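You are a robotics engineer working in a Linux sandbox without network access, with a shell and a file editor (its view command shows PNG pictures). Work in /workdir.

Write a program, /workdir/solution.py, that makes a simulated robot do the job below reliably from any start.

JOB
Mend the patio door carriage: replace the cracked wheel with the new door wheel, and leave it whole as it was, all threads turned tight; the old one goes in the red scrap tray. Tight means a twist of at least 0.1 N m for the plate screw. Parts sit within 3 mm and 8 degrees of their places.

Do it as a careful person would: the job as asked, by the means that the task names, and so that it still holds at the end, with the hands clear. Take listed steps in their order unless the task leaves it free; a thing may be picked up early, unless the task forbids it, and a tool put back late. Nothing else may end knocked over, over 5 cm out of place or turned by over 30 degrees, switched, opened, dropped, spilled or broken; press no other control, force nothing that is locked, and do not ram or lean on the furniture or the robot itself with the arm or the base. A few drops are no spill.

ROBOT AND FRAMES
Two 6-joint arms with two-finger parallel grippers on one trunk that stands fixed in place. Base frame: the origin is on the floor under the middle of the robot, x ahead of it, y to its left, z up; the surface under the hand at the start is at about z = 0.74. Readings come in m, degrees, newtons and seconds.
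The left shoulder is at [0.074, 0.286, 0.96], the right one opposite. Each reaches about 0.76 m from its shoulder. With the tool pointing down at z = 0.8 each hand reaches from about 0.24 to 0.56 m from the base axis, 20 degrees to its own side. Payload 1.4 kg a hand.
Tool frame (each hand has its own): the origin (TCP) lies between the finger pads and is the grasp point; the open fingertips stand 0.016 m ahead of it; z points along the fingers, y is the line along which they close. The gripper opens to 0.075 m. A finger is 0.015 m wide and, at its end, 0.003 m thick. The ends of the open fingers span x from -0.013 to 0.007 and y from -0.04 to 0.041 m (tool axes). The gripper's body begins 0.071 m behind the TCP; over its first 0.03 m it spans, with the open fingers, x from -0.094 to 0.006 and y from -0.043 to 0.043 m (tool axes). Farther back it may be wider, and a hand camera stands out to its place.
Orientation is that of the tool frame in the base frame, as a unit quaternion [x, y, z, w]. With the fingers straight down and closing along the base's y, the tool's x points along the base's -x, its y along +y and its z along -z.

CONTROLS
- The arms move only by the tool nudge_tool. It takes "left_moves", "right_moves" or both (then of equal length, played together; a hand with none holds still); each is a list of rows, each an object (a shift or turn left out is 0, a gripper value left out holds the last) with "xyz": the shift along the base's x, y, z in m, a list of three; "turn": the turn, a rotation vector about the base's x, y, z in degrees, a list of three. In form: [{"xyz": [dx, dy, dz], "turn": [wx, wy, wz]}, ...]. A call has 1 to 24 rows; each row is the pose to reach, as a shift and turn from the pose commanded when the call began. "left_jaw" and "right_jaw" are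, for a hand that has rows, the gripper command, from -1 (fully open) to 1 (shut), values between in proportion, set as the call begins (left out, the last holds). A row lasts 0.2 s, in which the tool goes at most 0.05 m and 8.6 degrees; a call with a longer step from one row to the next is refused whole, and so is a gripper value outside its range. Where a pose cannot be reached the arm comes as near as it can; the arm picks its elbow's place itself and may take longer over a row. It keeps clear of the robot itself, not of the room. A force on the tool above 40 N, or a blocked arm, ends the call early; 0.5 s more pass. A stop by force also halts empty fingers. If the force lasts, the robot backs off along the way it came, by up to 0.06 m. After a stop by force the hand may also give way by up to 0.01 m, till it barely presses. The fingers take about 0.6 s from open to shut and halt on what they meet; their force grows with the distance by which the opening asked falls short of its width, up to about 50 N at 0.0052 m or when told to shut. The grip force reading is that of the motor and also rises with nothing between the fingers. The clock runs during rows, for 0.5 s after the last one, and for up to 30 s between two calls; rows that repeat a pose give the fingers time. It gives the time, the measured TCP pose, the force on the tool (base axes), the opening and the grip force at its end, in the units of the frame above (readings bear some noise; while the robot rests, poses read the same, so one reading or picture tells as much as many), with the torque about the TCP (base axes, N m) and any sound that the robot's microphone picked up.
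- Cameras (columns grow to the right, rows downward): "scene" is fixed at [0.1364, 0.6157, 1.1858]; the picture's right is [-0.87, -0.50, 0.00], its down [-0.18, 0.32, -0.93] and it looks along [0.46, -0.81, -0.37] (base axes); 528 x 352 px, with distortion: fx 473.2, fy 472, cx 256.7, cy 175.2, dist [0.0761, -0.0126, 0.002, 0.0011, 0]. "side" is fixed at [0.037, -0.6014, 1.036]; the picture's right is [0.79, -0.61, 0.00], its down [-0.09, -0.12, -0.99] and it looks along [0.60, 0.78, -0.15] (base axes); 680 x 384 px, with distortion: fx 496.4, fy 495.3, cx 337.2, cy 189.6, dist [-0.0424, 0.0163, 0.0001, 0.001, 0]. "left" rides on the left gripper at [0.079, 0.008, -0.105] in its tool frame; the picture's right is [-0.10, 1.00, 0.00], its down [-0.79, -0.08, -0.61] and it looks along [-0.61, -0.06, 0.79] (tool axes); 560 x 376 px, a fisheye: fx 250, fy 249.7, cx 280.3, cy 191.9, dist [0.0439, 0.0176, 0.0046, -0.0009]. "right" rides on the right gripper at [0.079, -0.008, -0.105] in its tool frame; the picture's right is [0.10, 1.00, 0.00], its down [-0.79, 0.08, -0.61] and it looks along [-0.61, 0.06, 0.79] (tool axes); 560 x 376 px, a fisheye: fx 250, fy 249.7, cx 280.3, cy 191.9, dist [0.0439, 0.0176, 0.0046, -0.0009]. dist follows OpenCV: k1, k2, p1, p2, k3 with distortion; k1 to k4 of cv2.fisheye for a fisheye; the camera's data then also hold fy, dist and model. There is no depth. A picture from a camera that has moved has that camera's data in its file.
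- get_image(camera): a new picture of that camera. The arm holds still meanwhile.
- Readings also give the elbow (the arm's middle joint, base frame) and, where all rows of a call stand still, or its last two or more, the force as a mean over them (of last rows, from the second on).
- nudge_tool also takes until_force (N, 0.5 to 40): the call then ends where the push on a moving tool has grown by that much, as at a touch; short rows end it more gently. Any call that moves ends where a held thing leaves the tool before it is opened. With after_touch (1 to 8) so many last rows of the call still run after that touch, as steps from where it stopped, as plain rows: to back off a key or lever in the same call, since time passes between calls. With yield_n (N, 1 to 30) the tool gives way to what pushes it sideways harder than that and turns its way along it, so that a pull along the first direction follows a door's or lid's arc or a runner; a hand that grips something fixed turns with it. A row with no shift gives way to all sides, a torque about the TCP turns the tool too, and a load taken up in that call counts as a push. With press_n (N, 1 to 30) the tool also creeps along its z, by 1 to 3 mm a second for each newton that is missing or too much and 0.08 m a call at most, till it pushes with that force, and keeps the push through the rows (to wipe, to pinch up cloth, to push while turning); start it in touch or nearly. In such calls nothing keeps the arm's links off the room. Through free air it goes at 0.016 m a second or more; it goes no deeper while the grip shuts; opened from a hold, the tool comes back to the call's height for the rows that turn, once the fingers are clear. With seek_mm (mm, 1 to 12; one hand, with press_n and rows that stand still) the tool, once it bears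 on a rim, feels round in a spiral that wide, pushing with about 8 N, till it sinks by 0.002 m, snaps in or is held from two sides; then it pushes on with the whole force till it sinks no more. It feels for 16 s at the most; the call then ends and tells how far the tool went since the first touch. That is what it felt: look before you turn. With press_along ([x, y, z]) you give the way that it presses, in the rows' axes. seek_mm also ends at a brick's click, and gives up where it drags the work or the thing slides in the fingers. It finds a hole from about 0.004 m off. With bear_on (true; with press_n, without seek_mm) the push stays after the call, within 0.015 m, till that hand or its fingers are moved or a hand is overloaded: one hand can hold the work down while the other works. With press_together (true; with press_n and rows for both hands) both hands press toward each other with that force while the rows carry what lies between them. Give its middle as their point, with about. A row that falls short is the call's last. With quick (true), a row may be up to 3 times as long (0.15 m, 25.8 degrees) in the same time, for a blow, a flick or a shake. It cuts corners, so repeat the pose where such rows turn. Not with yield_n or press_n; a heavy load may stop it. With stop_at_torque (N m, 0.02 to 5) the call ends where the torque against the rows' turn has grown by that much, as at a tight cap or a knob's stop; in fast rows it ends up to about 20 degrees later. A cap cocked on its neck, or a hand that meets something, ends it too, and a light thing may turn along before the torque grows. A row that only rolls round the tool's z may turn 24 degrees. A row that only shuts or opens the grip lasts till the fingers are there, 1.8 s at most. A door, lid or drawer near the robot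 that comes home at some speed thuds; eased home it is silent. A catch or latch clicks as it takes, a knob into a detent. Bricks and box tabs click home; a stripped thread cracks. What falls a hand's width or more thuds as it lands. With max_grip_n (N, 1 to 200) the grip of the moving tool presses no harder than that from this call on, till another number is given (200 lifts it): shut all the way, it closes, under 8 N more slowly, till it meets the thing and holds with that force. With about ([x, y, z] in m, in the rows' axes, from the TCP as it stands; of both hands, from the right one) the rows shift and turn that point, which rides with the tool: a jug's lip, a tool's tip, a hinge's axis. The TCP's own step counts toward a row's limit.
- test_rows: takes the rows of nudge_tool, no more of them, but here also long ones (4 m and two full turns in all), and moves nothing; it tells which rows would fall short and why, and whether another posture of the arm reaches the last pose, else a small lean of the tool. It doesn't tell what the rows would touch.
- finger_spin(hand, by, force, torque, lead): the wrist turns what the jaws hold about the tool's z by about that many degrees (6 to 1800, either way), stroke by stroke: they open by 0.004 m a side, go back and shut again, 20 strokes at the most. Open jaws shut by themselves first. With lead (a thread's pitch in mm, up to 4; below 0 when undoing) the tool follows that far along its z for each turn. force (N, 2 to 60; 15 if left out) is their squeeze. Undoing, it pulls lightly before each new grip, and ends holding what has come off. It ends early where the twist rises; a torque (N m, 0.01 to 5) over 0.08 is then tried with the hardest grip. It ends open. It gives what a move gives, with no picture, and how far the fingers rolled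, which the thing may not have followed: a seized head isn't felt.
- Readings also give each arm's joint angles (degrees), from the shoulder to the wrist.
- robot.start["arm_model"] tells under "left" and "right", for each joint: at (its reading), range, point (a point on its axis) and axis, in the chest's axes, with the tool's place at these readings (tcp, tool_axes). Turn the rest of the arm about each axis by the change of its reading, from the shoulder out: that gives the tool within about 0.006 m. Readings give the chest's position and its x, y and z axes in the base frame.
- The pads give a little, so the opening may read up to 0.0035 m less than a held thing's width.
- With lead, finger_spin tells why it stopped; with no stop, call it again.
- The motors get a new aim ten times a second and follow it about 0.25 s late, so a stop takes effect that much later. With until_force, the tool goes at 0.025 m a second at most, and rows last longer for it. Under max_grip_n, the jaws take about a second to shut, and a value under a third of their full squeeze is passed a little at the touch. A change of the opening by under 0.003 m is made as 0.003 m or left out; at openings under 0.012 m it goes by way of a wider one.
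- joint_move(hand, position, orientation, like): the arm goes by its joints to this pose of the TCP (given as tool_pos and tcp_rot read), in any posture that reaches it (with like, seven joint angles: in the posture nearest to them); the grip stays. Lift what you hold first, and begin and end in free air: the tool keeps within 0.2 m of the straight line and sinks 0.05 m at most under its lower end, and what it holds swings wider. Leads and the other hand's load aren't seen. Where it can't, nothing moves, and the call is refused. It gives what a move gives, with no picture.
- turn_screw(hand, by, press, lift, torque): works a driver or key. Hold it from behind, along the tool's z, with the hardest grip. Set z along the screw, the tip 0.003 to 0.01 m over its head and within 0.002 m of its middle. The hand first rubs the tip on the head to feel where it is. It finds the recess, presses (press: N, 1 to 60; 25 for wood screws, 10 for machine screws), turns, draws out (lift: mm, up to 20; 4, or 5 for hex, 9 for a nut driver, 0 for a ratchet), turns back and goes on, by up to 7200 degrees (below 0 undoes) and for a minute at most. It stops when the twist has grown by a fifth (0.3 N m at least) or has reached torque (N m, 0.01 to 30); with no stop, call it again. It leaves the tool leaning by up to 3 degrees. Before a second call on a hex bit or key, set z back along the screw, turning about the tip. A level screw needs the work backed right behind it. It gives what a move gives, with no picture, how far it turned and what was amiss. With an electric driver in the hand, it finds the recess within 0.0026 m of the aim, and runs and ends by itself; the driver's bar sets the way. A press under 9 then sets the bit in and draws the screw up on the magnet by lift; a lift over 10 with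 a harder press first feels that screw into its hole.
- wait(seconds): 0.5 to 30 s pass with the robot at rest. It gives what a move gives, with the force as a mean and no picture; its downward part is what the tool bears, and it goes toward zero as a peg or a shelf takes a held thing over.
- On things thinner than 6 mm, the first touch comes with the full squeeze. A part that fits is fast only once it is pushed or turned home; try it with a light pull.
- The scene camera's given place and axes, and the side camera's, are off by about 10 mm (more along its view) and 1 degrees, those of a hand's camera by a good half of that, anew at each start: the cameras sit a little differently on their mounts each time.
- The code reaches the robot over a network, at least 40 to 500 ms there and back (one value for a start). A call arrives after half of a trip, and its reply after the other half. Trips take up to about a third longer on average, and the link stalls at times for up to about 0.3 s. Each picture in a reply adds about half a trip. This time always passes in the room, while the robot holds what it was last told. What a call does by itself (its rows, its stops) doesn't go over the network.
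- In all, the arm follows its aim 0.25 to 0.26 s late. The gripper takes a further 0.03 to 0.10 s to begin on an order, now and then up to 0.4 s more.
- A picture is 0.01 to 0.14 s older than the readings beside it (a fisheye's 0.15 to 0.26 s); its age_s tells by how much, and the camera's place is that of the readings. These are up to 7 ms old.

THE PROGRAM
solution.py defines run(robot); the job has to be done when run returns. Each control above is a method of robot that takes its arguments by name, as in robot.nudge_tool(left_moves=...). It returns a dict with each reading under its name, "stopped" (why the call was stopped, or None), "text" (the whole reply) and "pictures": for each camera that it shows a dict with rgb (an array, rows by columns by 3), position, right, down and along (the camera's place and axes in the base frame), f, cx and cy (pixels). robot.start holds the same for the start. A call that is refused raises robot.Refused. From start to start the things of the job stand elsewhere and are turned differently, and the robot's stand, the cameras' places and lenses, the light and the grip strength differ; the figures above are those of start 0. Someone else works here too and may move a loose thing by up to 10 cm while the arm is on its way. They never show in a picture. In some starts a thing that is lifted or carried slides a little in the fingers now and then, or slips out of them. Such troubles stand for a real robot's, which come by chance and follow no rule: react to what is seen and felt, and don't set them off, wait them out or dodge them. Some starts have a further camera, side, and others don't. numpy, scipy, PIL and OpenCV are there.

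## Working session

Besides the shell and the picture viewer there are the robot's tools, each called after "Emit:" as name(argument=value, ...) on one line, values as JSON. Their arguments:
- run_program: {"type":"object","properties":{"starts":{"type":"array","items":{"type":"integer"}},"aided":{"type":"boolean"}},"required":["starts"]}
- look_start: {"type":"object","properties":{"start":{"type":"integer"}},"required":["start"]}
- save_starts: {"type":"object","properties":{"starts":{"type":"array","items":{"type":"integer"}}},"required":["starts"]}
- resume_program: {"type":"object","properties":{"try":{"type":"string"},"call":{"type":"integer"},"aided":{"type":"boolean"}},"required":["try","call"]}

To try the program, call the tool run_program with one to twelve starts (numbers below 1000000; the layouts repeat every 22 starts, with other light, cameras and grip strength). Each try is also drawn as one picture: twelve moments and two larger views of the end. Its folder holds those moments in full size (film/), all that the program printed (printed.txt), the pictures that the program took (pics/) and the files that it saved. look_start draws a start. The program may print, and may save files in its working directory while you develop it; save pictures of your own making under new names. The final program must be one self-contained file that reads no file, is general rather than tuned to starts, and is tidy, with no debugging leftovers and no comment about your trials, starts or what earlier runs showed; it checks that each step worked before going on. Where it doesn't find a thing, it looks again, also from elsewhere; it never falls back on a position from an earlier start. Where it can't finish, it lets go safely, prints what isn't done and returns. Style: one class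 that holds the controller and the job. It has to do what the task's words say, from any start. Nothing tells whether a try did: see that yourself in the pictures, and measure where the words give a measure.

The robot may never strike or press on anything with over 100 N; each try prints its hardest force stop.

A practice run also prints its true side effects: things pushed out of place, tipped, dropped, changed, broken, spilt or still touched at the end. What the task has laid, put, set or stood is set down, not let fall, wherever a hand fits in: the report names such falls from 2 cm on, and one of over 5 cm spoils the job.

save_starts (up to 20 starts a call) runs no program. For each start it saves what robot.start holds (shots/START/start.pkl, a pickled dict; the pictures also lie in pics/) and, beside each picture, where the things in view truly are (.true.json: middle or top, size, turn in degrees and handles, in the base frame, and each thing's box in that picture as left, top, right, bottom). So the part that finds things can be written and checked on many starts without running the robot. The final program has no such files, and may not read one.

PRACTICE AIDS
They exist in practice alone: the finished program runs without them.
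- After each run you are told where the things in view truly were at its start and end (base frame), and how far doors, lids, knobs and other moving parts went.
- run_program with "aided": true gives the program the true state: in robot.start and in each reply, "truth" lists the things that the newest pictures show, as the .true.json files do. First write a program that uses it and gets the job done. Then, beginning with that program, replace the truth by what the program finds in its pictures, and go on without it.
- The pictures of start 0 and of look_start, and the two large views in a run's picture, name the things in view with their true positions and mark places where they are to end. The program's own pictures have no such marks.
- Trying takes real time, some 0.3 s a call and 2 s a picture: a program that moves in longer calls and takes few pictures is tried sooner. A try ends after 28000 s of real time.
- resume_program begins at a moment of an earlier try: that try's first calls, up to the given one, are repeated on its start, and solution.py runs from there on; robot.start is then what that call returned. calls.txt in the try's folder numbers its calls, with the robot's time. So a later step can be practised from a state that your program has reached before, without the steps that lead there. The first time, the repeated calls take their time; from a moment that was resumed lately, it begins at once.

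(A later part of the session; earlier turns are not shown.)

View /workdir/view/a.png

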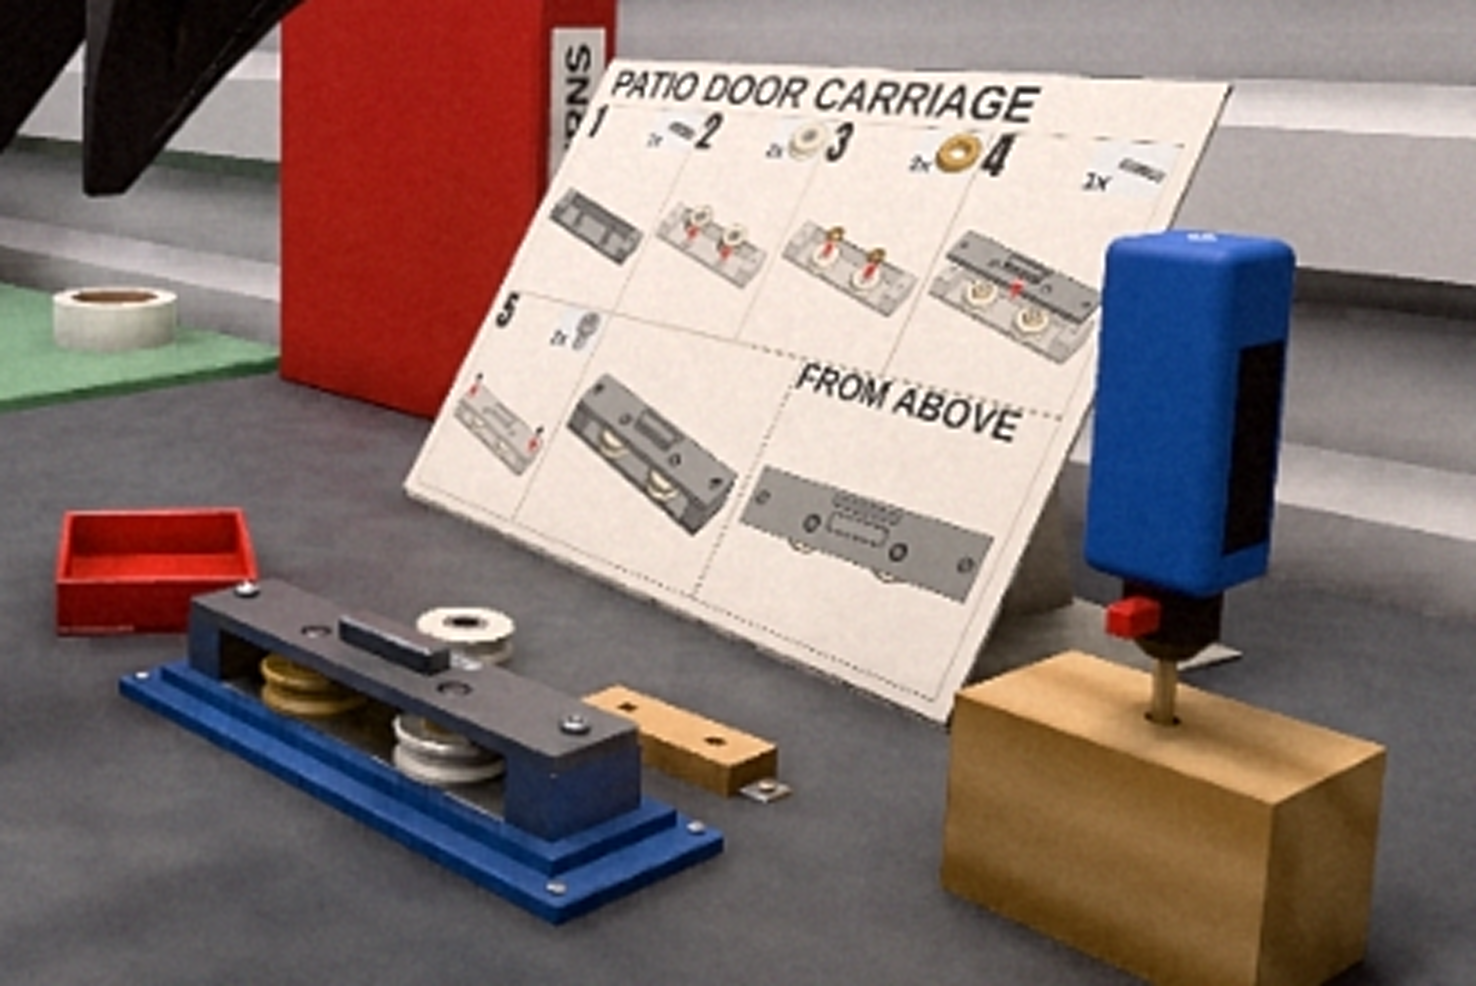

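View /workdir/view/b.png

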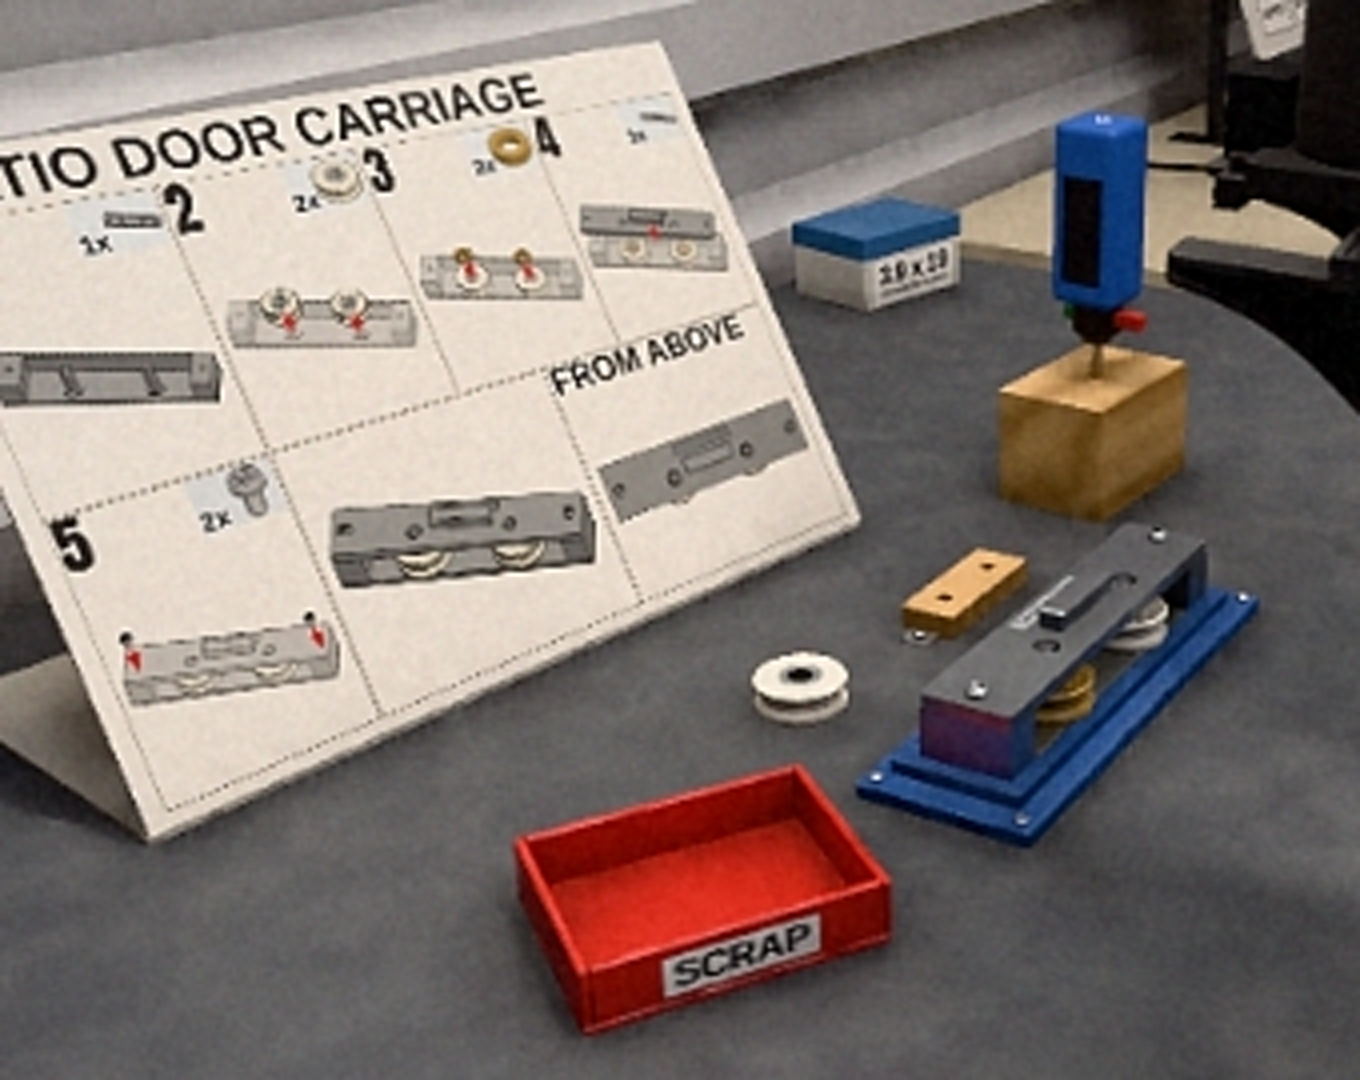

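Emit:
save_starts(starts=[20,21,22,23,24,25,26,27,28,29,30,31,32,33,34,35,36,37,38,39])

```text
shots/20: start.pkl, pics/000_scene.true.json, pics/000_right.true.json, pics/000_left.true.json, pics/000_side.true.json
shots/21: start.pkl, pics/000_scene.true.json, pics/000_right.true.json, pics/000_left.true.json, pics/000_side.true.json
shots/22: start.pkl, pics/000_scene.true.json, pics/000_right.true.json, pics/000_left.true.json, pics/000_side.true.json
shots/23: start.pkl, pics/000_scene.true.json, pics/000_right.true.json, pics/000_left.true.json, pics/000_side.true.json
shots/24: start.pkl, pics/000_scene.true.json, pics/000_right.true.json, pics/000_left.true.json, pics/000_side.true.json
shots/25: start.pkl, pics/000_scene.true.json, pics/000_right.true.json, pics/000_left.true.json, pics/000_side.true.json
shots/26: start.pkl, pics/000_scene.true.json, pics/000_right.true.json, pics/000_left.true.json, pics/000_side.true.json
shots/27: start.pkl, pics/000_scene.true.json, pics/000_right.true.json, pics/000_left.true.json, pics/000_side.true.json
shots/28: start.pkl, pics/000_scene.true.json, pics/000_right.true.json, pics/000_left.true.json, pics/000_side.true.json
shots/29: start.pkl, pics/000_scene.true.json, pics/000_right.true.json, pics/000_left.true.json, pics/000_side.true.json
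shots/30: start.pkl, pics/000_scene.true.json, pics/000_right.true.json, pics/000_left.true.json, pics/000_side.true.json
shots/31: start.pkl, pics/000_scene.true.json, pics/000_right.true.json, pics/000_left.true.json, pics/000_side.true.json
shots/32: start.pkl, pics/000_scene.true.json, pics/000_right.true.json, pics/000_left.true.json, pics/000_side.true.json
shots/33: start.pkl, pics/000_scene.true.json, pics/000_right.true.json, pics/000_left.true.json, pics/000_side.true.json
shots/34: start.pkl, pics/000_scene.true.json, pics/000_right.true.json, pics/000_left.true.json, pics/000_side.true.json
shots/35: start.pkl, pics/000_scene.true.json, pics/000_right.true.json, pics/000_left.true.json, pics/000_side.true.json
shots/36: start.pkl, pics/000_scene.true.json, pics/000_right.true.json, pics/000_left.true.json, pics/000_side.true.json
shots/37: start.pkl, pics/000_scene.true.json, pics/000_right.true.json, pics/000_left.true.json, pics/000_side.true.json
shots/38: start.pkl, pics/000_scene.true.json, pics/000_right.true.json, pics/000_left.true.json, pics/000_side.true.json
shots/39: start.pkl, pics/000_scene.true.json, pics/000_right.true.json, pics/000_left.true.json, pics/000_side.true.json
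```

```bash
cd /workdir; cat > tools/mont.py <<'E'
import cv2,sys,numpy as np
def mont(files,out,cols=3,w=None,labels=None):
    ims=[]
    for i,f in enumerate(files):
        a=cv2.imread(f) if isinstance(f,str) else f.copy()
        if a is None: continue
        if w: a=cv2.resize(a,(w,int(a.shape[0]*w/a.shape[1])),interpolation=cv2.INTER_AREA if w<a.shape[1] else cv2.INTER_CUBIC)
        lab=labels[i] if labels else (f[-28:] if isinstance(f,str) else '')
        cv2.putText(a,str(lab),(3,14),0,0.45,(0,255,255),1)
        ims.append(a)
    H=max(a.shape[0] for a in ims);W=max(a.shape[1] for a in ims)
    rows=(len(ims)+cols-1)//cols
    M=np.zeros((rows*H,cols*W,3),np.uint8)
    for i,a in enumerate(ims):
        M[i//cols*H:i//cols*H+a.shape[0],i%cols*W:i%cols*W+a.shape[1]]=a
    cv2.imwrite(out,M)
if __name__=='__main__':
    mont(sys.argv[4:],sys.argv[1],int(sys.argv[2]),int(sys.argv[3]) or None)
E
python3 tools/mont.py view/a.png 3 0 shots/{1,2,4,5,7,9,10,12,14,15,16,17}/pics/000_scene.png
```

```text
(no output)
```

View /workdir/view/a.png

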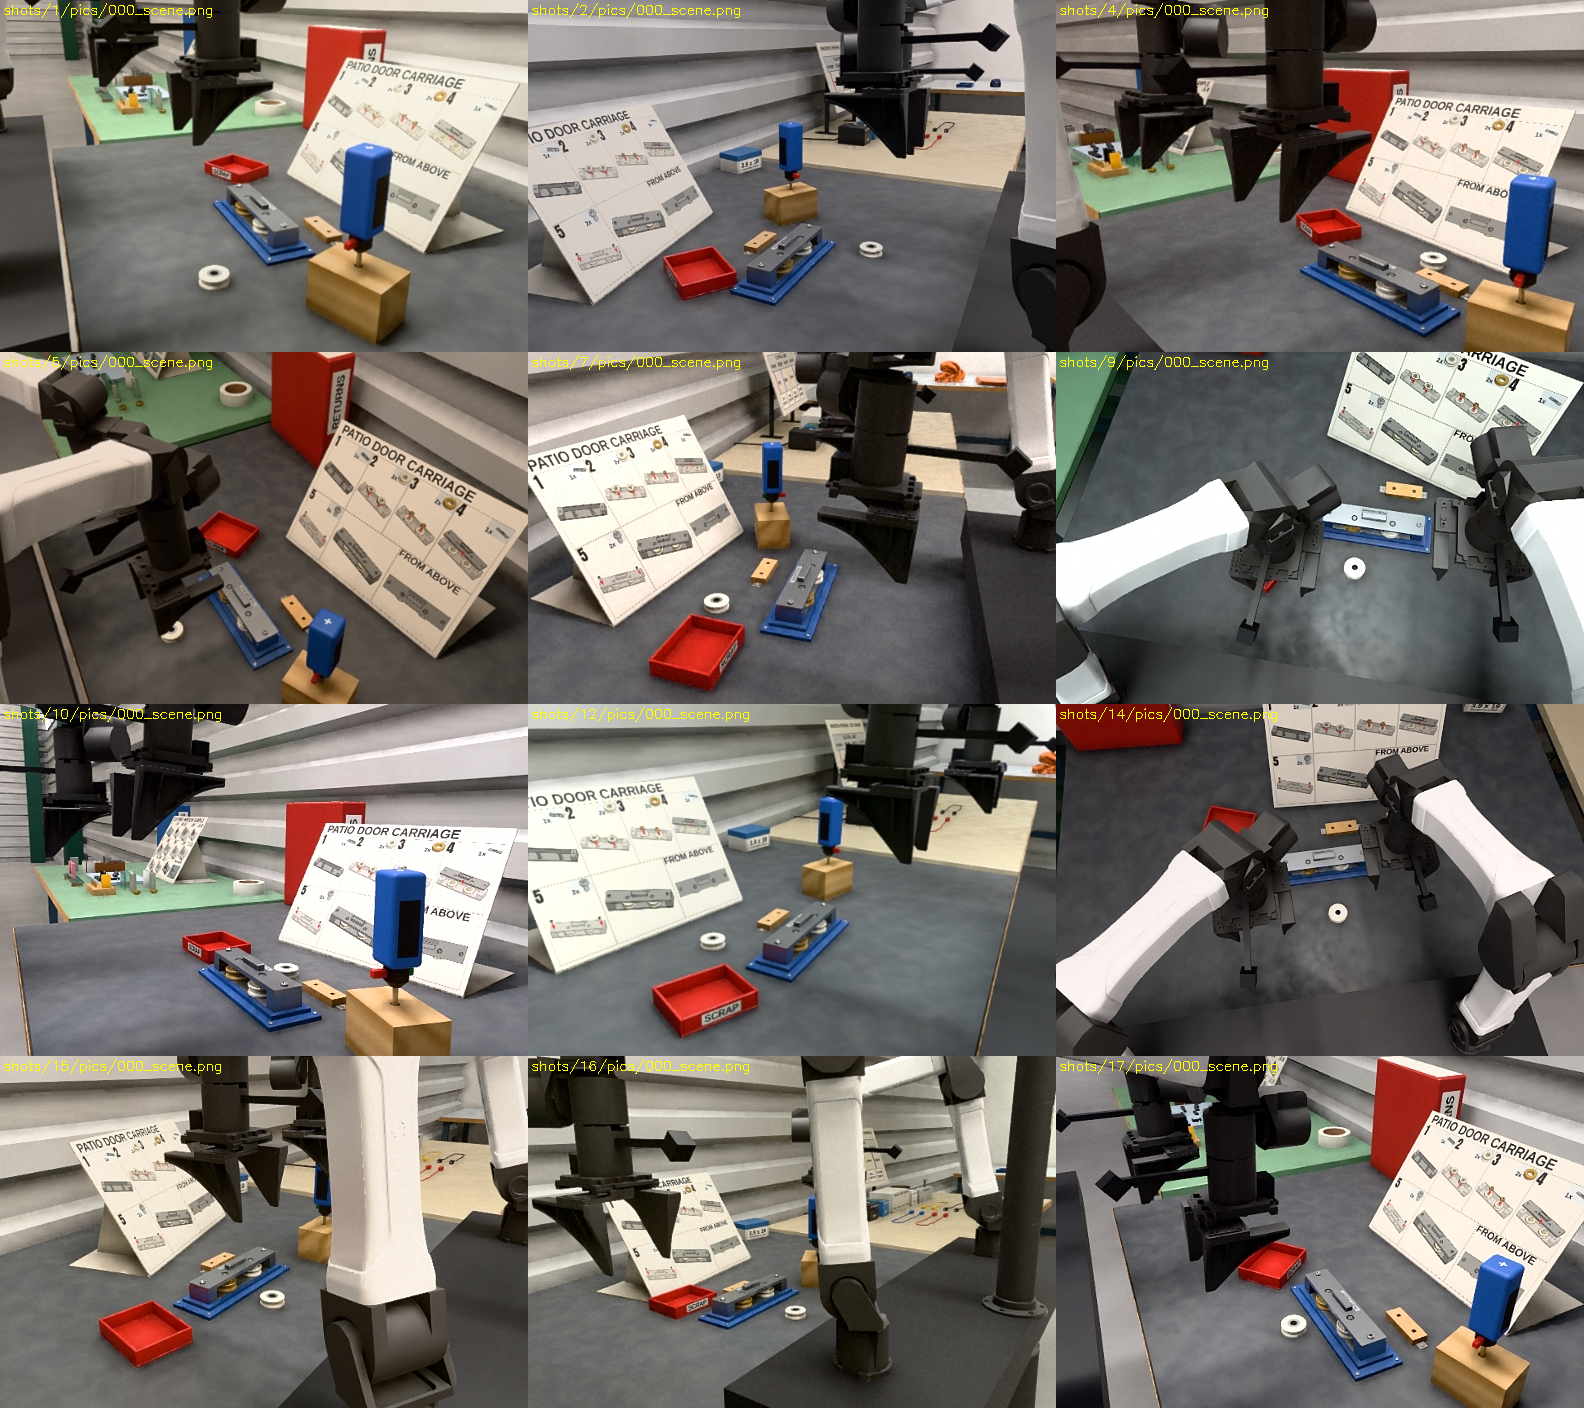

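```bash
cd /workdir; cat > tools/summ.py <<'E'
import json,glob,pickle,numpy as np
for s in range(40):
    st=pickle.load(open(f'shots/{s}/start.pkl','rb'))
    th={}
    for f in glob.glob(f'shots/{s}/pics/*.true.json'):
        for t in json.load(open(f))['things']:
            c=tuple(t.get('centre',t.get('top')))
            th[(t['name'],c)]=t
    def g(n):
        return [(k[1][0],k[1][1],int(t.get('yaw',0))) for k,t in th.items() if k[0]==n and not(n=='door wheel' and k[1][2]>0.755)]
    print(s,len(st['pictures']),'car',g('carriage body'),'crk',g('cracked wheel')[0][:2],'new',g('door wheel'),'drv',g('tool block'),'tray',g('red scrap tray'),'leaf',g('leaflet'),[t['now'] for k,t in th.items() if k[0].startswith('way')], sorted(set(k[0] for k in th)-{'carriage body','cracked wheel','door wheel','tool block','red scrap tray','leaflet','scrap tray','side plate','plate screw','electric cross screwdriver','electric cross screwdriver shaft','way bar (green end pushed in: it drives in; red: o'}))
E
python3 tools/summ.py
```

```text
0 4 car [(0.49, -0.1, -90)] crk (0.484, -0.06) new [(0.6, -0.029, 132)] drv [(0.601, -0.344, -94)] tray [(0.536, 0.13, -34)] leaf [] [0.005] []
1 4 car [(0.49, -0.1, -90)] crk (0.484, -0.06) new [(0.357, -0.237, -124)] drv [(0.503, -0.373, -68)] tray [(0.557, 0.178, 23)] leaf [] [0.005] []
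2 4 car [(0.49, 0.0, -90)] crk (0.484, 0.04) new [(0.371, -0.125, -103)] drv [(0.601, -0.226, -117)] tray [(0.611, 0.108, -124)] leaf [] [0.005] []
3 4 car [(0.49, -0.1, -90)] crk (0.484, -0.06) new [(0.582, 0.0, -44)] drv [(0.631, -0.348, -68)] tray [(0.509, 0.137, 22)] leaf [] [0.005] []
4 4 car [(0.54, -0.2, -90)] crk (0.534, -0.16) new [(0.69, -0.207, 79)] drv [(0.557, -0.419, -76)] tray [(0.659, 0.032, -18)] leaf [] [0.005] []
5 4 car [(0.49, -0.05, -90)] crk (0.484, -0.01) new [(0.348, -0.027, 151)] drv [(0.513, -0.284, -63)] tray [(0.566, 0.166, 27)] leaf [] [0.005] []
6 4 car [(0.49, -0.05, -90)] crk (0.484, -0.01) new [(0.647, -0.001, -128)] drv [(0.516, -0.268, -89)] tray [(0.418, 0.17, -156)] leaf [] [0.005] []
7 4 car [(0.44, -0.2, -90)] crk (0.434, -0.16) new [(0.579, -0.121, -84)] drv [(0.571, -0.421, -66)] tray [(0.55, 0.008, -3)] leaf [] [0.005] []
8 4 car [(0.49, -0.1, -90)] crk (0.484, -0.06) new [(0.584, -0.009, -65)] drv [(0.503, -0.322, -98)] tray [(0.577, 0.102, -2)] leaf [] [0.005] []
9 4 car [(0.49, -0.1, -90)] crk (0.484, -0.06) new [(0.386, -0.076, 27)] drv [(0.492, -0.375, -70)] tray [(0.381, 0.106, -120)] leaf [(0.726, -0.198, -110)] [0.005] []
10 4 car [(0.54, -0.2, -90)] crk (0.534, -0.16) new [(0.632, -0.152, -111)] drv [(0.591, -0.454, -102)] tray [(0.573, 0.028, 4)] leaf [] [0.005] []
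11 4 car [(0.49, -0.1, -90)] crk (0.484, -0.06) new [(0.487, 0.081, -7)] drv [(0.62, -0.316, -80)] tray [(0.633, 0.03, -42)] leaf [] [0.005] []
12 4 car [(0.49, -0.1, -90)] crk (0.484, -0.06) new [(0.63, -0.015, -135)] drv [(0.561, -0.379, -105)] tray [(0.527, 0.141, -25)] leaf [] [0.005] []
13 4 car [(0.49, -0.1, -90)] crk (0.484, -0.06) new [(0.391, 0.006, 1)] drv [(0.526, -0.303, -58)] tray [(0.608, 0.112, 3)] leaf [] [0.005] []
14 4 car [(0.49, -0.1, -90)] crk (0.484, -0.06) new [(0.358, -0.114, 20)] drv [(0.539, -0.317, -94)] tray [(0.622, 0.124, -19)] leaf [(0.755, -0.211, -93)] [0.005] []
15 4 car [(0.49, -0.05, -90)] crk (0.484, -0.01) new [(0.395, -0.035, 60)] drv [(0.434, -0.301, -89)] tray [(0.494, 0.175, 77)] leaf [] [0.005] []
16 4 car [(0.49, 0.0, -90)] crk (0.484, 0.04) new [(0.373, -0.005, -124)] drv [(0.46, -0.231, -63)] tray [(0.62, 0.088, -3)] leaf [] [0.005] []
17 4 car [(0.54, -0.2, -90)] crk (0.534, -0.16) new [(0.457, -0.181, -127)] drv [(0.649, -0.413, -72)] tray [(0.493, 0.01, 129)] leaf [] [0.005] []
18 4 car [(0.49, -0.15, -90)] crk (0.484, -0.11) new [(0.374, -0.301, 32)] drv [(0.598, -0.351, -83)] tray [(0.621, -0.002, -3)] leaf [] [0.005] []
19 4 car [(0.44, -0.2, -90)] crk (0.434, -0.16) new [(0.306, -0.152, -177)] drv [(0.458, -0.454, -109)] tray [(0.563, -0.115, 174)] leaf [] [0.005] []
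20 4 car [(0.49, 0.0, -90)] crk (0.484, 0.04) new [(0.513, 0.181, -84)] drv [(0.559, -0.268, -81)] tray [(0.606, 0.066, 90)] leaf [] [0.005] []
21 4 car [(0.49, -0.1, -90)] crk (0.484, -0.06) new [(0.656, -0.072, -86)] drv [(0.531, -0.377, -118)] tray [(0.526, 0.142, 19)] leaf [] [0.005] []
22 4 car [(0.49, -0.1, -90)] crk (0.484, -0.06) new [(0.6, -0.029, 132)] drv [(0.601, -0.344, -94)] tray [(0.536, 0.13, -34)] leaf [] [0.005] []
23 4 car [(0.49, -0.1, -90)] crk (0.484, -0.06) new [(0.357, -0.237, -124)] drv [(0.503, -0.373, -68)] tray [(0.557, 0.178, 23)] leaf [] [0.005] []
24 4 car [(0.49, 0.0, -90)] crk (0.484, 0.04) new [(0.371, -0.125, -103)] drv [(0.601, -0.226, -117)] tray [(0.611, 0.108, -124)] leaf [] [0.005] []
25 4 car [(0.49, -0.1, -90)] crk (0.484, -0.06) new [(0.582, 0.0, -44)] drv [] tray [(0.509, 0.137, 22)] leaf [] [0.005] []
26 4 car [(0.54, -0.2, -90)] crk (0.534, -0.16) new [(0.69, -0.207, 79)] drv [(0.557, -0.419, -76)] tray [(0.659, 0.032, -18)] leaf [] [0.005] []
27 4 car [(0.49, -0.05, -90)] crk (0.484, -0.01) new [(0.348, -0.027, 151)] drv [(0.513, -0.284, -63)] tray [(0.566, 0.166, 27)] leaf [] [0.005] []
28 4 car [(0.49, -0.05, -90)] crk (0.484, -0.01) new [(0.647, -0.001, -128)] drv [(0.516, -0.268, -89)] tray [(0.418, 0.17, -156)] leaf [] [0.005] []
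29 4 car [(0.44, -0.2, -90)] crk (0.434, -0.16) new [(0.579, -0.121, -84)] drv [(0.571, -0.421, -66)] tray [(0.55, 0.008, -3)] leaf [(0.775, -0.241, -100)] [0.005] []
30 4 car [(0.49, -0.1, -90)] crk (0.484, -0.06) new [(0.584, -0.009, -65)] drv [(0.503, -0.322, -98)] tray [(0.577, 0.102, -2)] leaf [] [0.005] []
31 4 car [(0.49, -0.1, -90)] crk (0.484, -0.06) new [(0.386, -0.076, 27)] drv [(0.492, -0.375, -70)] tray [(0.381, 0.106, -120)] leaf [] [0.005] []
32 4 car [(0.54, -0.2, -90)] crk (0.534, -0.16) new [(0.632, -0.152, -111)] drv [(0.591, -0.454, -102)] tray [(0.573, 0.028, 4)] leaf [] [0.005] []
33 4 car [(0.49, -0.1, -90)] crk (0.484, -0.06) new [(0.487, 0.081, -7)] drv [(0.62, -0.316, -80)] tray [(0.633, 0.03, -42)] leaf [] [0.005] []
34 4 car [(0.49, -0.1, -90)] crk (0.484, -0.06) new [(0.63, -0.015, -135)] drv [(0.561, -0.379, -105)] tray [(0.527, 0.141, -25)] leaf [] [0.005] []
35 4 car [(0.49, -0.1, -90)] crk (0.484, -0.06) new [(0.391, 0.006, 1)] drv [(0.526, -0.303, -58)] tray [(0.608, 0.112, 3)] leaf [] [0.005] []
36 4 car [(0.49, -0.1, -90)] crk (0.484, -0.06) new [(0.358, -0.114, 20)] drv [(0.539, -0.317, -94)] tray [(0.622, 0.124, -19)] leaf [] [0.005] []
37 4 car [(0.49, -0.05, -90)] crk (0.484, -0.01) new [(0.395, -0.035, 60)] drv [(0.434, -0.301, -89)] tray [(0.494, 0.175, 77)] leaf [] [0.005] []
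38 4 car [(0.49, 0.0, -90)] crk (0.484, 0.04) new [(0.373, -0.005, -124)] drv [(0.46, -0.231, -63)] tray [(0.62, 0.088, -3)] leaf [] [0.005] []
39 4 car [(0.54, -0.2, -90)] crk (0.534, -0.16) new [(0.457, -0.181, -127)] drv [(0.649, -0.413, -72)] tray [(0.493, 0.01, 129)] leaf [] [0.005] []
```

```bash
cd /workdir; cat > solution.py <<'E'
import numpy as np, pickle, time, os
from scipy.spatial.transform import Rotation as Rot

def orient(yaw=0,pitch=0,roll=0):
    return Rot.from_euler('z',yaw,degrees=True)*Rot.from_euler('y',-pitch,degrees=True)*Rot.from_euler('x',roll,degrees=True)*Rot.from_quat([0,1,0,0])
class C:
    def __init__(s,robot):
        s.r=robot; s.last=robot.start; s.log=[]
        s.cp={h:np.array(s.last[h+'_tool_pos']) for h in('left','right')}
        s.cr={h:Rot.from_quat(s.last[h+'_tcp_rot']) for h in('left','right')}
    def go(s,h,p,R=None,hold=1,**k):
        p=np.array(p,float); R=s.cr[h] if R is None else R
        d=p-s.cp[h]; w=(R*s.cr[h].inv()).as_rotvec(degrees=True)
        n=int(max(1,np.ceil(max(np.linalg.norm(d)/0.03,np.linalg.norm(w)/6))))
        rows=[{'xyz':list(d*i/n),'turn':list(w*i/n)} for i in range(1,n+1)]
        rows+=[rows[-1]]*hold
        t=time.time()
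        o=s.r.nudge_tool(**{h+'_moves':rows},**k)
        s.cp[h]=p;s.cr[h]=R;s.last=o
        e=np.array(o[h+'_tool_pos'])-p
        er=(Rot.from_quat(o[h+'_tcp_rot'])*R.inv()).as_rotvec(degrees=True)
        print(h,p,'err',np.round(e*1000,1),np.round(er,2),'F',o[h+'_wrist_force'],o['stopped'],list(o['pictures']),o['clock'],round(time.time()-t,2))
        return o
    def pic(s,c):
        o=s.r.get_image(camera=c); s.log.append(o); return o
def run(robot):
    print(os.getcwd(),os.listdir('.'))
    c=C(robot)
    o=c.go('left',[0.3,0.25,1.0],orient())
    print(o['text'])
    o=c.go('right',[0.40,-0.1,0.95],orient())
    o=c.pic('right'); print(o['text'],o.keys())
    for p,R in [([0.45,-0.1,0.88],orient()),([0.49,-0.1,0.84],orient()),([0.45,-0.17,0.85],orient()),([0.45,-0.03,0.85],orient(20,10)),([0.48,-0.14,0.88],orient(60,0)),([0.48,-0.14,0.88],orient(-40,0)),([0.45,-0.2,0.95],orient(0,0)),([0.5,-0.34,0.92],orient(0,30)),([0.5,-0.3,0.88],orient(-20,30))]:
        c.go('right',p,R); c.pic('right')
    print(robot.test_rows(right_moves=[{'xyz':[0.3,0,0]}]))
    pickle.dump(c.log,open('log.pkl','wb'))
E
```

```text
(no output)
```

Emit:
run_program(starts=[0], aided=true)

```text
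start 0: the program ran to its end; ended at 27 s after 22 calls; force stops 0; side effects: none; picture: runs/003_start0/film.png
truly, at the start (base frame, m): door wheel middle [0.6, -0.029, 0.748], turned 132.0 degrees; door wheel middle [0.484, -0.14, 0.764], turned -90.0 degrees; side plate middle [0.49, -0.1, 0.788], turned -90.0 degrees; plate screw middle [0.49, -0.006, 0.782], turned -90.0 degrees; plate screw middle [0.49, -0.194, 0.782], turned -90.0 degrees; cracked wheel middle [0.484, -0.06, 0.764], turned -90.0 degrees; red scrap tray top [0.536, 0.13, 0.744], turned -34.0 degrees; carriage body middle [0.49, -0.1, 0.767], turned -90.0 degrees; scrap tray middle [0.536, 0.13, 0.754], turned -124.0 degrees; electric cross screwdriver middle [0.6, -0.343, 0.899], turned -94.0 degrees; way bar (green end pushed in: it drives in; red: o middle [0.595, -0.343, 0.848], slid to 0.005 (shut -0.005, open 0.005); electric cross screwdriver shaft middle [0.6, -0.344, 0.795], turned to -0.0 degrees (shut 0.0, open 360.0); tool block middle [0.601, -0.344, 0.775], turned -94.0 degrees
truly, at the end (base frame, m): door wheel middle [0.6, -0.029, 0.748], turned 132.0 degrees; door wheel middle [0.484, -0.14, 0.764], turned -90.0 degrees; side plate middle [0.49, -0.1, 0.788], turned -90.0 degrees; plate screw middle [0.49, -0.006, 0.782], turned -90.0 degrees; plate screw middle [0.49, -0.194, 0.782], turned -90.0 degrees; cracked wheel middle [0.484, -0.06, 0.764], turned -90.0 degrees; red scrap tray top [0.536, 0.13, 0.744], turned -34.0 degrees; way bar (green end pushed in: it drives in; red: o middle [0.595, -0.343, 0.848], slid to 0.005 (shut -0.005, open 0.005); electric cross screwdriver middle [0.6, -0.343, 0.899], turned -94.0 degrees; electric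 cross screwdriver shaft middle [0.6, -0.344, 0.795], turned to -0.0 degrees (shut 0.0, open 360.0); tool block middle [0.601, -0.344, 0.775], turned -94.0 degrees; carriage body middle [0.49, -0.1, 0.767], turned -90.0 degrees; scrap tray middle [0.536, 0.13, 0.754], turned -124.0 degrees; leaflet middle [0.822, -0.029, 0.873], turned -101.0 degrees
truly, parts that move: way bar (green end pushed in: it drives in; red: o slides from -5 (shut) to 5 (open) mm: 5 at the start, 5 to 5 on the way, 5 at the end; electric cross screwdriver shaft turns from 0 (shut) to 360 (open) degrees: -0 at the start, -0 to -0 on the way, -0 at the end
0, 0.0, -0.2] None [] 26.2 0.78
{'stopped': None, 'text': "right hand would fall short: row 1 (row 1: the arm can't take that pose from this posture; short by 0.15 m and 0.0 degrees; no clear posture reaches the last pose from here)", 'right hand would fall short': "row 1 (row 1: the arm can't take that pose from this posture; short by 0.15 m and 0.0 degrees; no clear posture reaches the last pose from here)", 'truth': [{'name': 'door wheel', 'centre': [0.6, -0.029, 0.748], 'size': [0.044, 0.042, 0.016], 'yaw': 132.0, 'tilt': 0, 'foot_top_z': [0.74, 0.756]}, {'name': 'door wheel', 'centre': [0.484, -0.14, 0.764], 'size': [0.044, 0.042, 0.016], 'yaw': -90.0, 'tilt': 0, 'foot_top_z': [0.756, 0.772]}, {'name': 'side plate', 'centre': [0.49, -0.1, 0.788], 'size': [0.21, 0.046, 0.018], 'yaw': -90.0, 'tilt': 0, 'foot_top_z': [0.779, 0.797]}, {'name': 'plate screw', 'centre': [0.49, -0.006, 0.782], 'size': [0.011, 0.011, 0.016], 'yaw': -90.0, 'tilt': 0, 'foot_top_z': [0.774, 0.79]}, {'name': 'plate screw', 'centre': [0.49, -0.194, 0.782], 'size': [0.011, 0.011, 0.016], 'yaw': -90.0, 'tilt': 0, 'foot_top_z': [0.774, 0.79]}, {'name': 'cracked wheel',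 'centre': [0.484, -0.06, 0.764], 'size': [0.044, 0.042, 0.016], 'yaw': -90.0, 'tilt': 0, 'foot_top_z': [0.756, 0.772]}, {'name': 'red scrap tray', 'top': [0.536, 0.13, 0.744], 'size': [0.084, 0.108], 'yaw': -34.0}, {'name': 'way bar (green end pushed in: it drives in; red: o', 'centre': [0.595, -0.343, 0.848], 'moves': 'slides', 'axis': [-1.0, 0.07, -0.01], 'now': 0.005, 'shut_open': [-0.005, 0.005]}, {'name': 'electric cross screwdriver', 'centre': [0.6, -0.343, 0.899], 'size': [0.042, 0.042, 0.134], 'yaw': -94.0, 'tilt': 0, 'foot_top_z': [0.832, 0.966]}, {'name': 'electric cross screwdriver shaft', 'centre': [0.6, -0.344, 0.795], 'moves': 'turns', 'axis': [-0.01, 0.0, 1.0], 'pivot': [0.601, -0.344, 0.746], 'now': -0.0, 'shut_open': [0.0, 360.0]}, {'name': 'tool block', 'centre': [0.601, -0.344, 0.775], 'size': [0.105, 0.07, 0.07], 'yaw': -94.0, 'tilt': 0, 'foot_top_z': [0.74, 0.81]}, {'name': 'carriage body', 'centre': [0.49, -0.1, 0.767], 'size': [0.21, 0.046, 0.037], 'yaw': -90.0, 'tilt': 0, 'foot_top_z': [0.748, 0.785]}, {'name': 'scrap tray', 'centre': [0.536, 0.13, 0.754], 'size': [0.12, 0.096, 0.028], 'yaw': -124.0, 'tilt': 0, 'foot_top_z': [0.74, 0.768]}, {'name': 'leaflet', 'centre': [0.822, -0.029, 0.873], 'size': [0.42, 0.193, 0.265], 'yaw': -101.0, 'tilt': 0, 'foot_top_z': [0.74, 1.005]}], 'pictures': {}}
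```

```bash
cd /workdir; ls runs/003_start0 runs/003_start0/pics; cut -c1-260 runs/003_start0/printed.txt | head -60; head -c 600 runs/003_start0/calls.txt; python3 tools/mont.py view/a.png 3 0 runs/003_start0/pics/*right.png
```

```text
runs/003_start0:
calls.txt
film
film.png
log.pkl
pics
printed.txt
solution.py

runs/003_start0/pics:
000_left.json
000_left.png
000_right.json
000_right.png
000_scene.json
000_scene.png
000_side.json
000_side.png
003_right.json
003_right.png
006_right.json
006_right.png
008_right.json
008_right.png
010_right.json
010_right.png
013_right.json
013_right.png
015_right.json
015_right.png
018_right.json
018_right.png
020_right.json
020_right.png
023_right.json
023_right.png
025_right.json
025_right.png
/workdir/runs/003_start0 ['.link', 'solution.py', 'printed.txt', 'pics']
left [0.3  0.25 1.  ] err [ 0.3  0.7 -2.7] [0.23 0.11 0.23] F [1.0, 0.0, 1.0] None [] 2.3 1.05
clock: 2.3
left_tool_pos: [0.3003, 0.2507, 0.9973]
left_tcp_rot: [-0.002, 1.0, 0.002, -0.001]
left_wrist_force: [1.0, 0.0, 1.0]
left_torque: [-0.01, 0.03, -0.01]
left_width: 0.075
left_grip_force: 0.1
left_joint angles: [9.9, 3.7, 0.0, 96.8, 79.6, 90.2, 10.1]
left_elbow: [0.0969, 0.2939, 1.223]
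right_tool_pos: [0.2899, -0.1643, 1.0021]
right_tcp_rot: [-0.002, 1.0, 0.003, 0.001]
right_wrist_force: [-0.3, -0.5, 0.1]
right_torque: [0.02, 0.01, -0.01]
right_width: 0.075
right_grip_force: 0.1
right_joint angles: [26.2, 7.3, 0.0, 91.7, 80.7, 89.7, 26.0]
right_elbow: [0.108, -0.276, 1.222]
left joints allow a turn about the tool's z of: [130.0, -110.0]
chest position: [0.0, -0.0001, 0.9602]
chest axes: [[1.0, 0.0, 0.0], [0.0, 1.0, 0.0], [0.0, 0.0, 1.0]]
right [ 0.4  -0.1   0.95] err [-0.5  0.2 -1.1] [ 0.57 -0.34  0.34] F [-1.4, -1.9, -0.9] None [] 4.2 0.87
taken dict_keys(['stopped', 'text', 'taken', 'truth', 'pictures'])
right [ 0.45 -0.1   0.88] err [-2.3  1.4 -1.2] [0.34 0.   0.11] F [-4.4, -2.0, 0.5] None [] 6.1 0.74
right [ 0.49 -0.1   0.84] err [-0.9 -0.2 -1.6] [0.23 0.23 0.  ] F [-4.1, -0.2, -0.3] None [] 7.7 0.63
right [ 0.45 -0.17  0.85] err [ 0.7 -0.7 -5.2] [-0.11  0.8   0.  ] F [1.5, 0.6, -0.1] None [] 9.5 0.77
right [ 0.45 -0.03  0.85] err [-0.1 -0.9 -0.5] [ 0.1   0.11 -0.21] F [-2.0, -1.5, -1.4] None [] 11.7 0.87
right [ 0.48 -0.14  0.88] err [1.2 1.2 3.8] [ 0.33 -0.34 -0.1 ] F [0.4, -0.4, 0.6] None [] 14.4 1.03
right [ 0.48 -0.14  0.88] err [ 0.4  0.6 -1.9] [0.01 0.36 0.74] F [1.3, 0.7, -0.2] None [] 19.1 1.86
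right [ 0.45 -0.2   0.95] err [ 2.6 -0.4 -2.5] [ 0.    0.11 -0.23] F [0.7, 0.1, 0.3] None [] 21.7 1.04
right [ 0.5  -0.34  0.92] err [ 0.   0.5 -0.4] [ 0.06  0.45 -0.22] F [3.7, -0.3, 1.9] None [] 24.2 0.99
right [ 0.5  -0.3   0.88] err [ 0.7 -0.5  2.6] [-0.08 -0.12  0.19] F [0.0, 0.0, -0.2] None [] 26.2 0.78
{'stopped': None, 'text': "right hand would fall short: row 1 (row 1: the arm can't take that pose from this posture; short by 0.15 m and 0.0 degrees; no clear posture reaches the last pose from here)", 'right hand would fall short': "row 1 (row 1: the arm can
1 2.3 s nudge_tool
2 4.2 s nudge_tool
3 4.5 s get_image
4 6.1 s nudge_tool
5 6.3 s get_image
6 7.7 s nudge_tool
7 7.9 s get_image
8 9.5 s nudge_tool
9 9.7 s get_image
10 11.7 s nudge_tool
11 12.0 s get_image
12 14.4 s nudge_tool
13 14.6 s get_image
14 19.1 s nudge_tool
15 19.2 s get_image
16 21.7 s nudge_tool
17 21.9 s get_image
18 24.2 s nudge_tool
19 24.4 s get_image
20 26.2 s nudge_tool
21 26.4 s get_image
22 26.7 s test_rows
```

View /workdir/view/a.png

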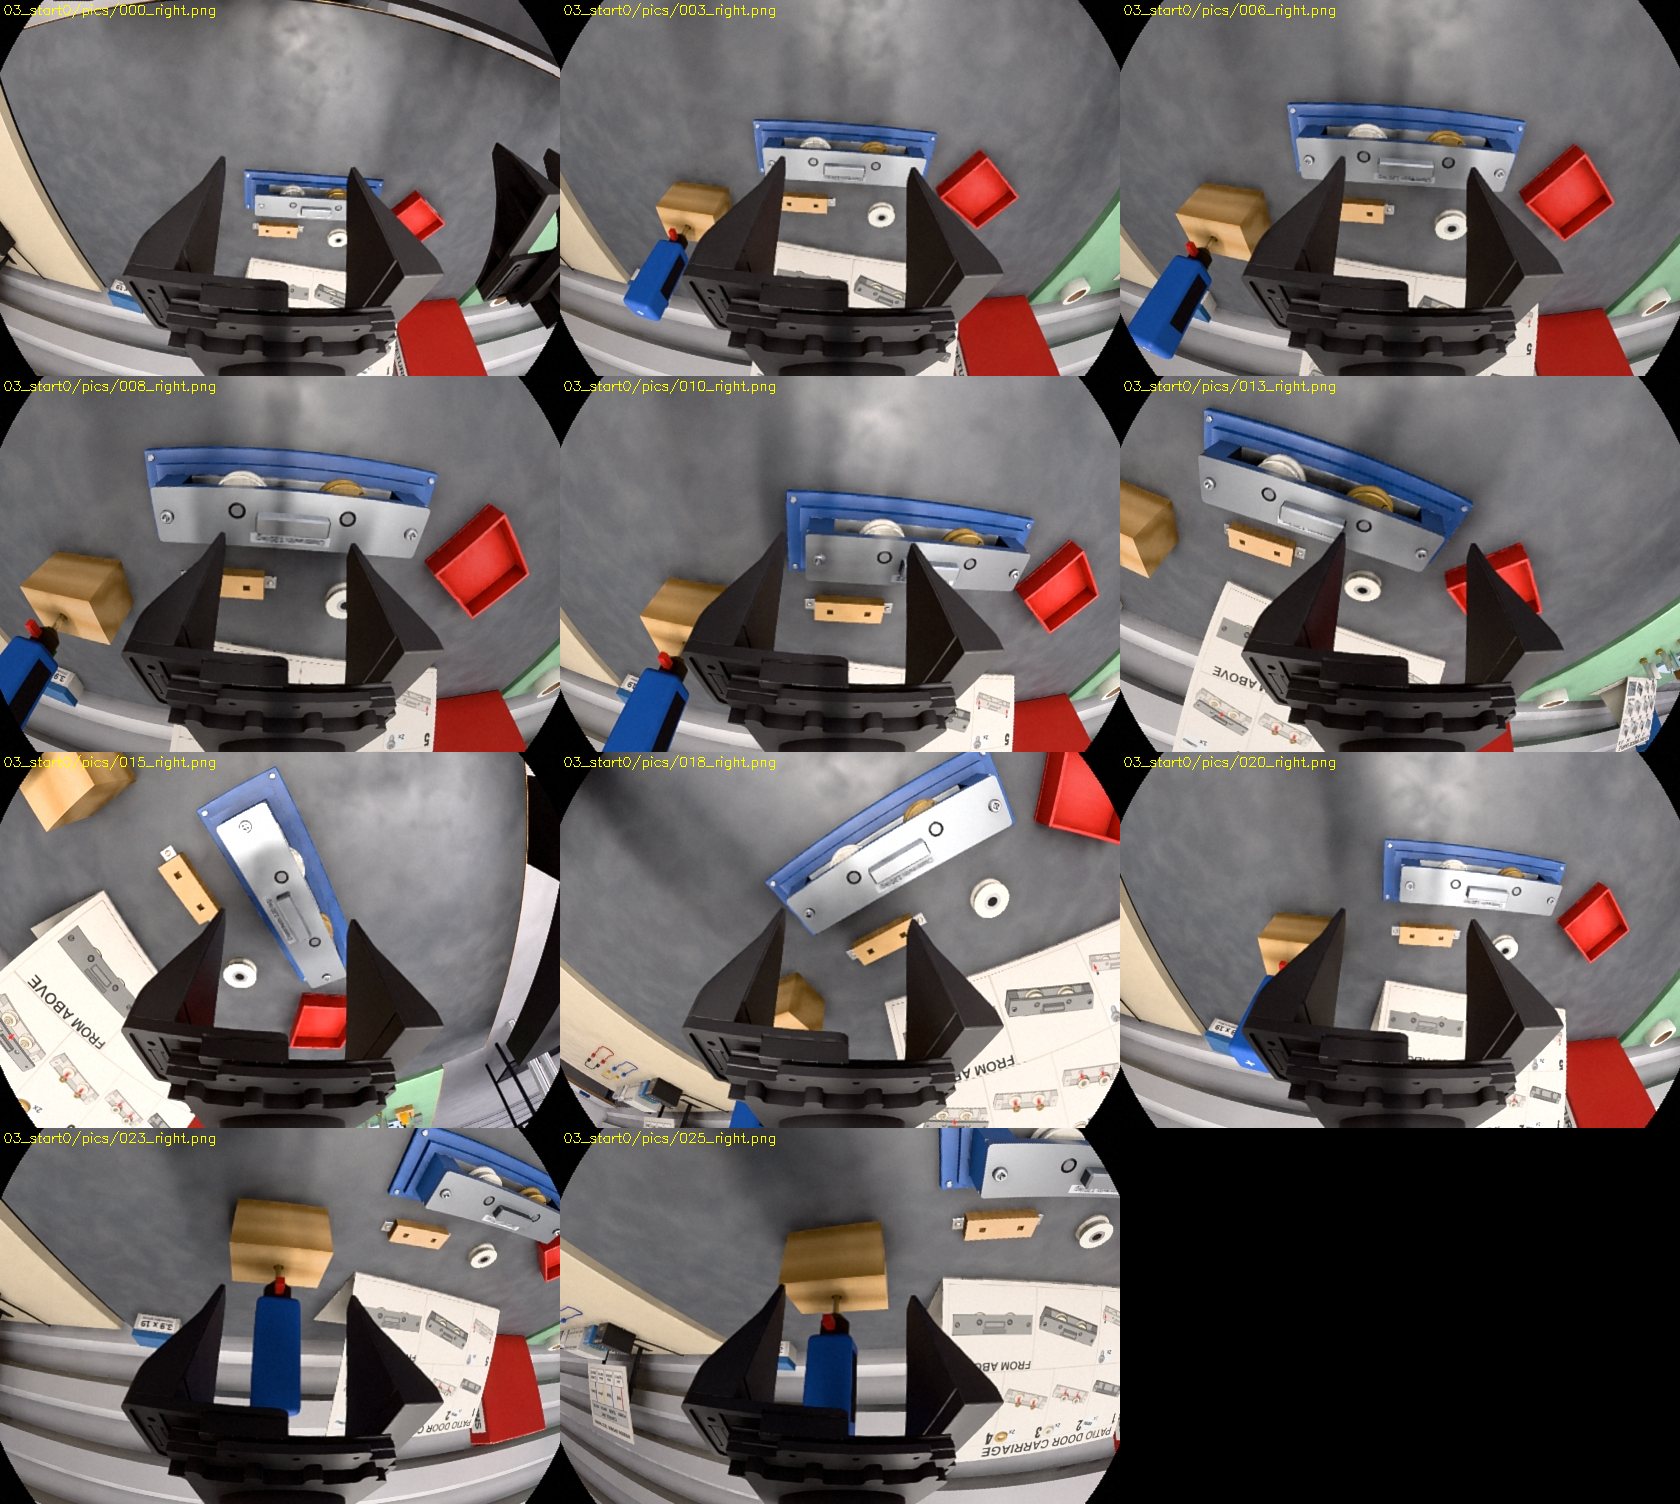

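```bash
cd /workdir; cat > tools/crop.py <<'E'
import cv2,sys,numpy as np
def crop(f,x0,y0,x1,y1,k,grid=True):
    a=cv2.imread(f) if isinstance(f,str) else f
    b=cv2.resize(a[y0:y1,x0:x1],None,fx=k,fy=k,interpolation=cv2.INTER_CUBIC)
    if grid:
        for x in range((x0+19)//20*20,x1,20):
            X=int((x-x0+0.5)*k); cv2.line(b,(X,0),(X,6),(0,255,255)); cv2.putText(b,str(x),(X-10,18),0,0.4,(0,255,255))
        for y in range((y0+19)//20*20,y1,20):
            Y=int((y-y0+0.5)*k); cv2.line(b,(0,Y),(6,Y),(0,255,255)); cv2.putText(b,str(y),(8,Y+4),0,0.4,(0,255,255))
    return b
if __name__=='__main__':
    cv2.imwrite(sys.argv[1],crop(sys.argv[2],*map(int,sys.argv[3:7]),float(sys.argv[7])))
E
python3 tools/crop.py view/a.png runs/003_start0/pics/008_right.png 130 60 450 250 4.5
```

```text
(no output)
```

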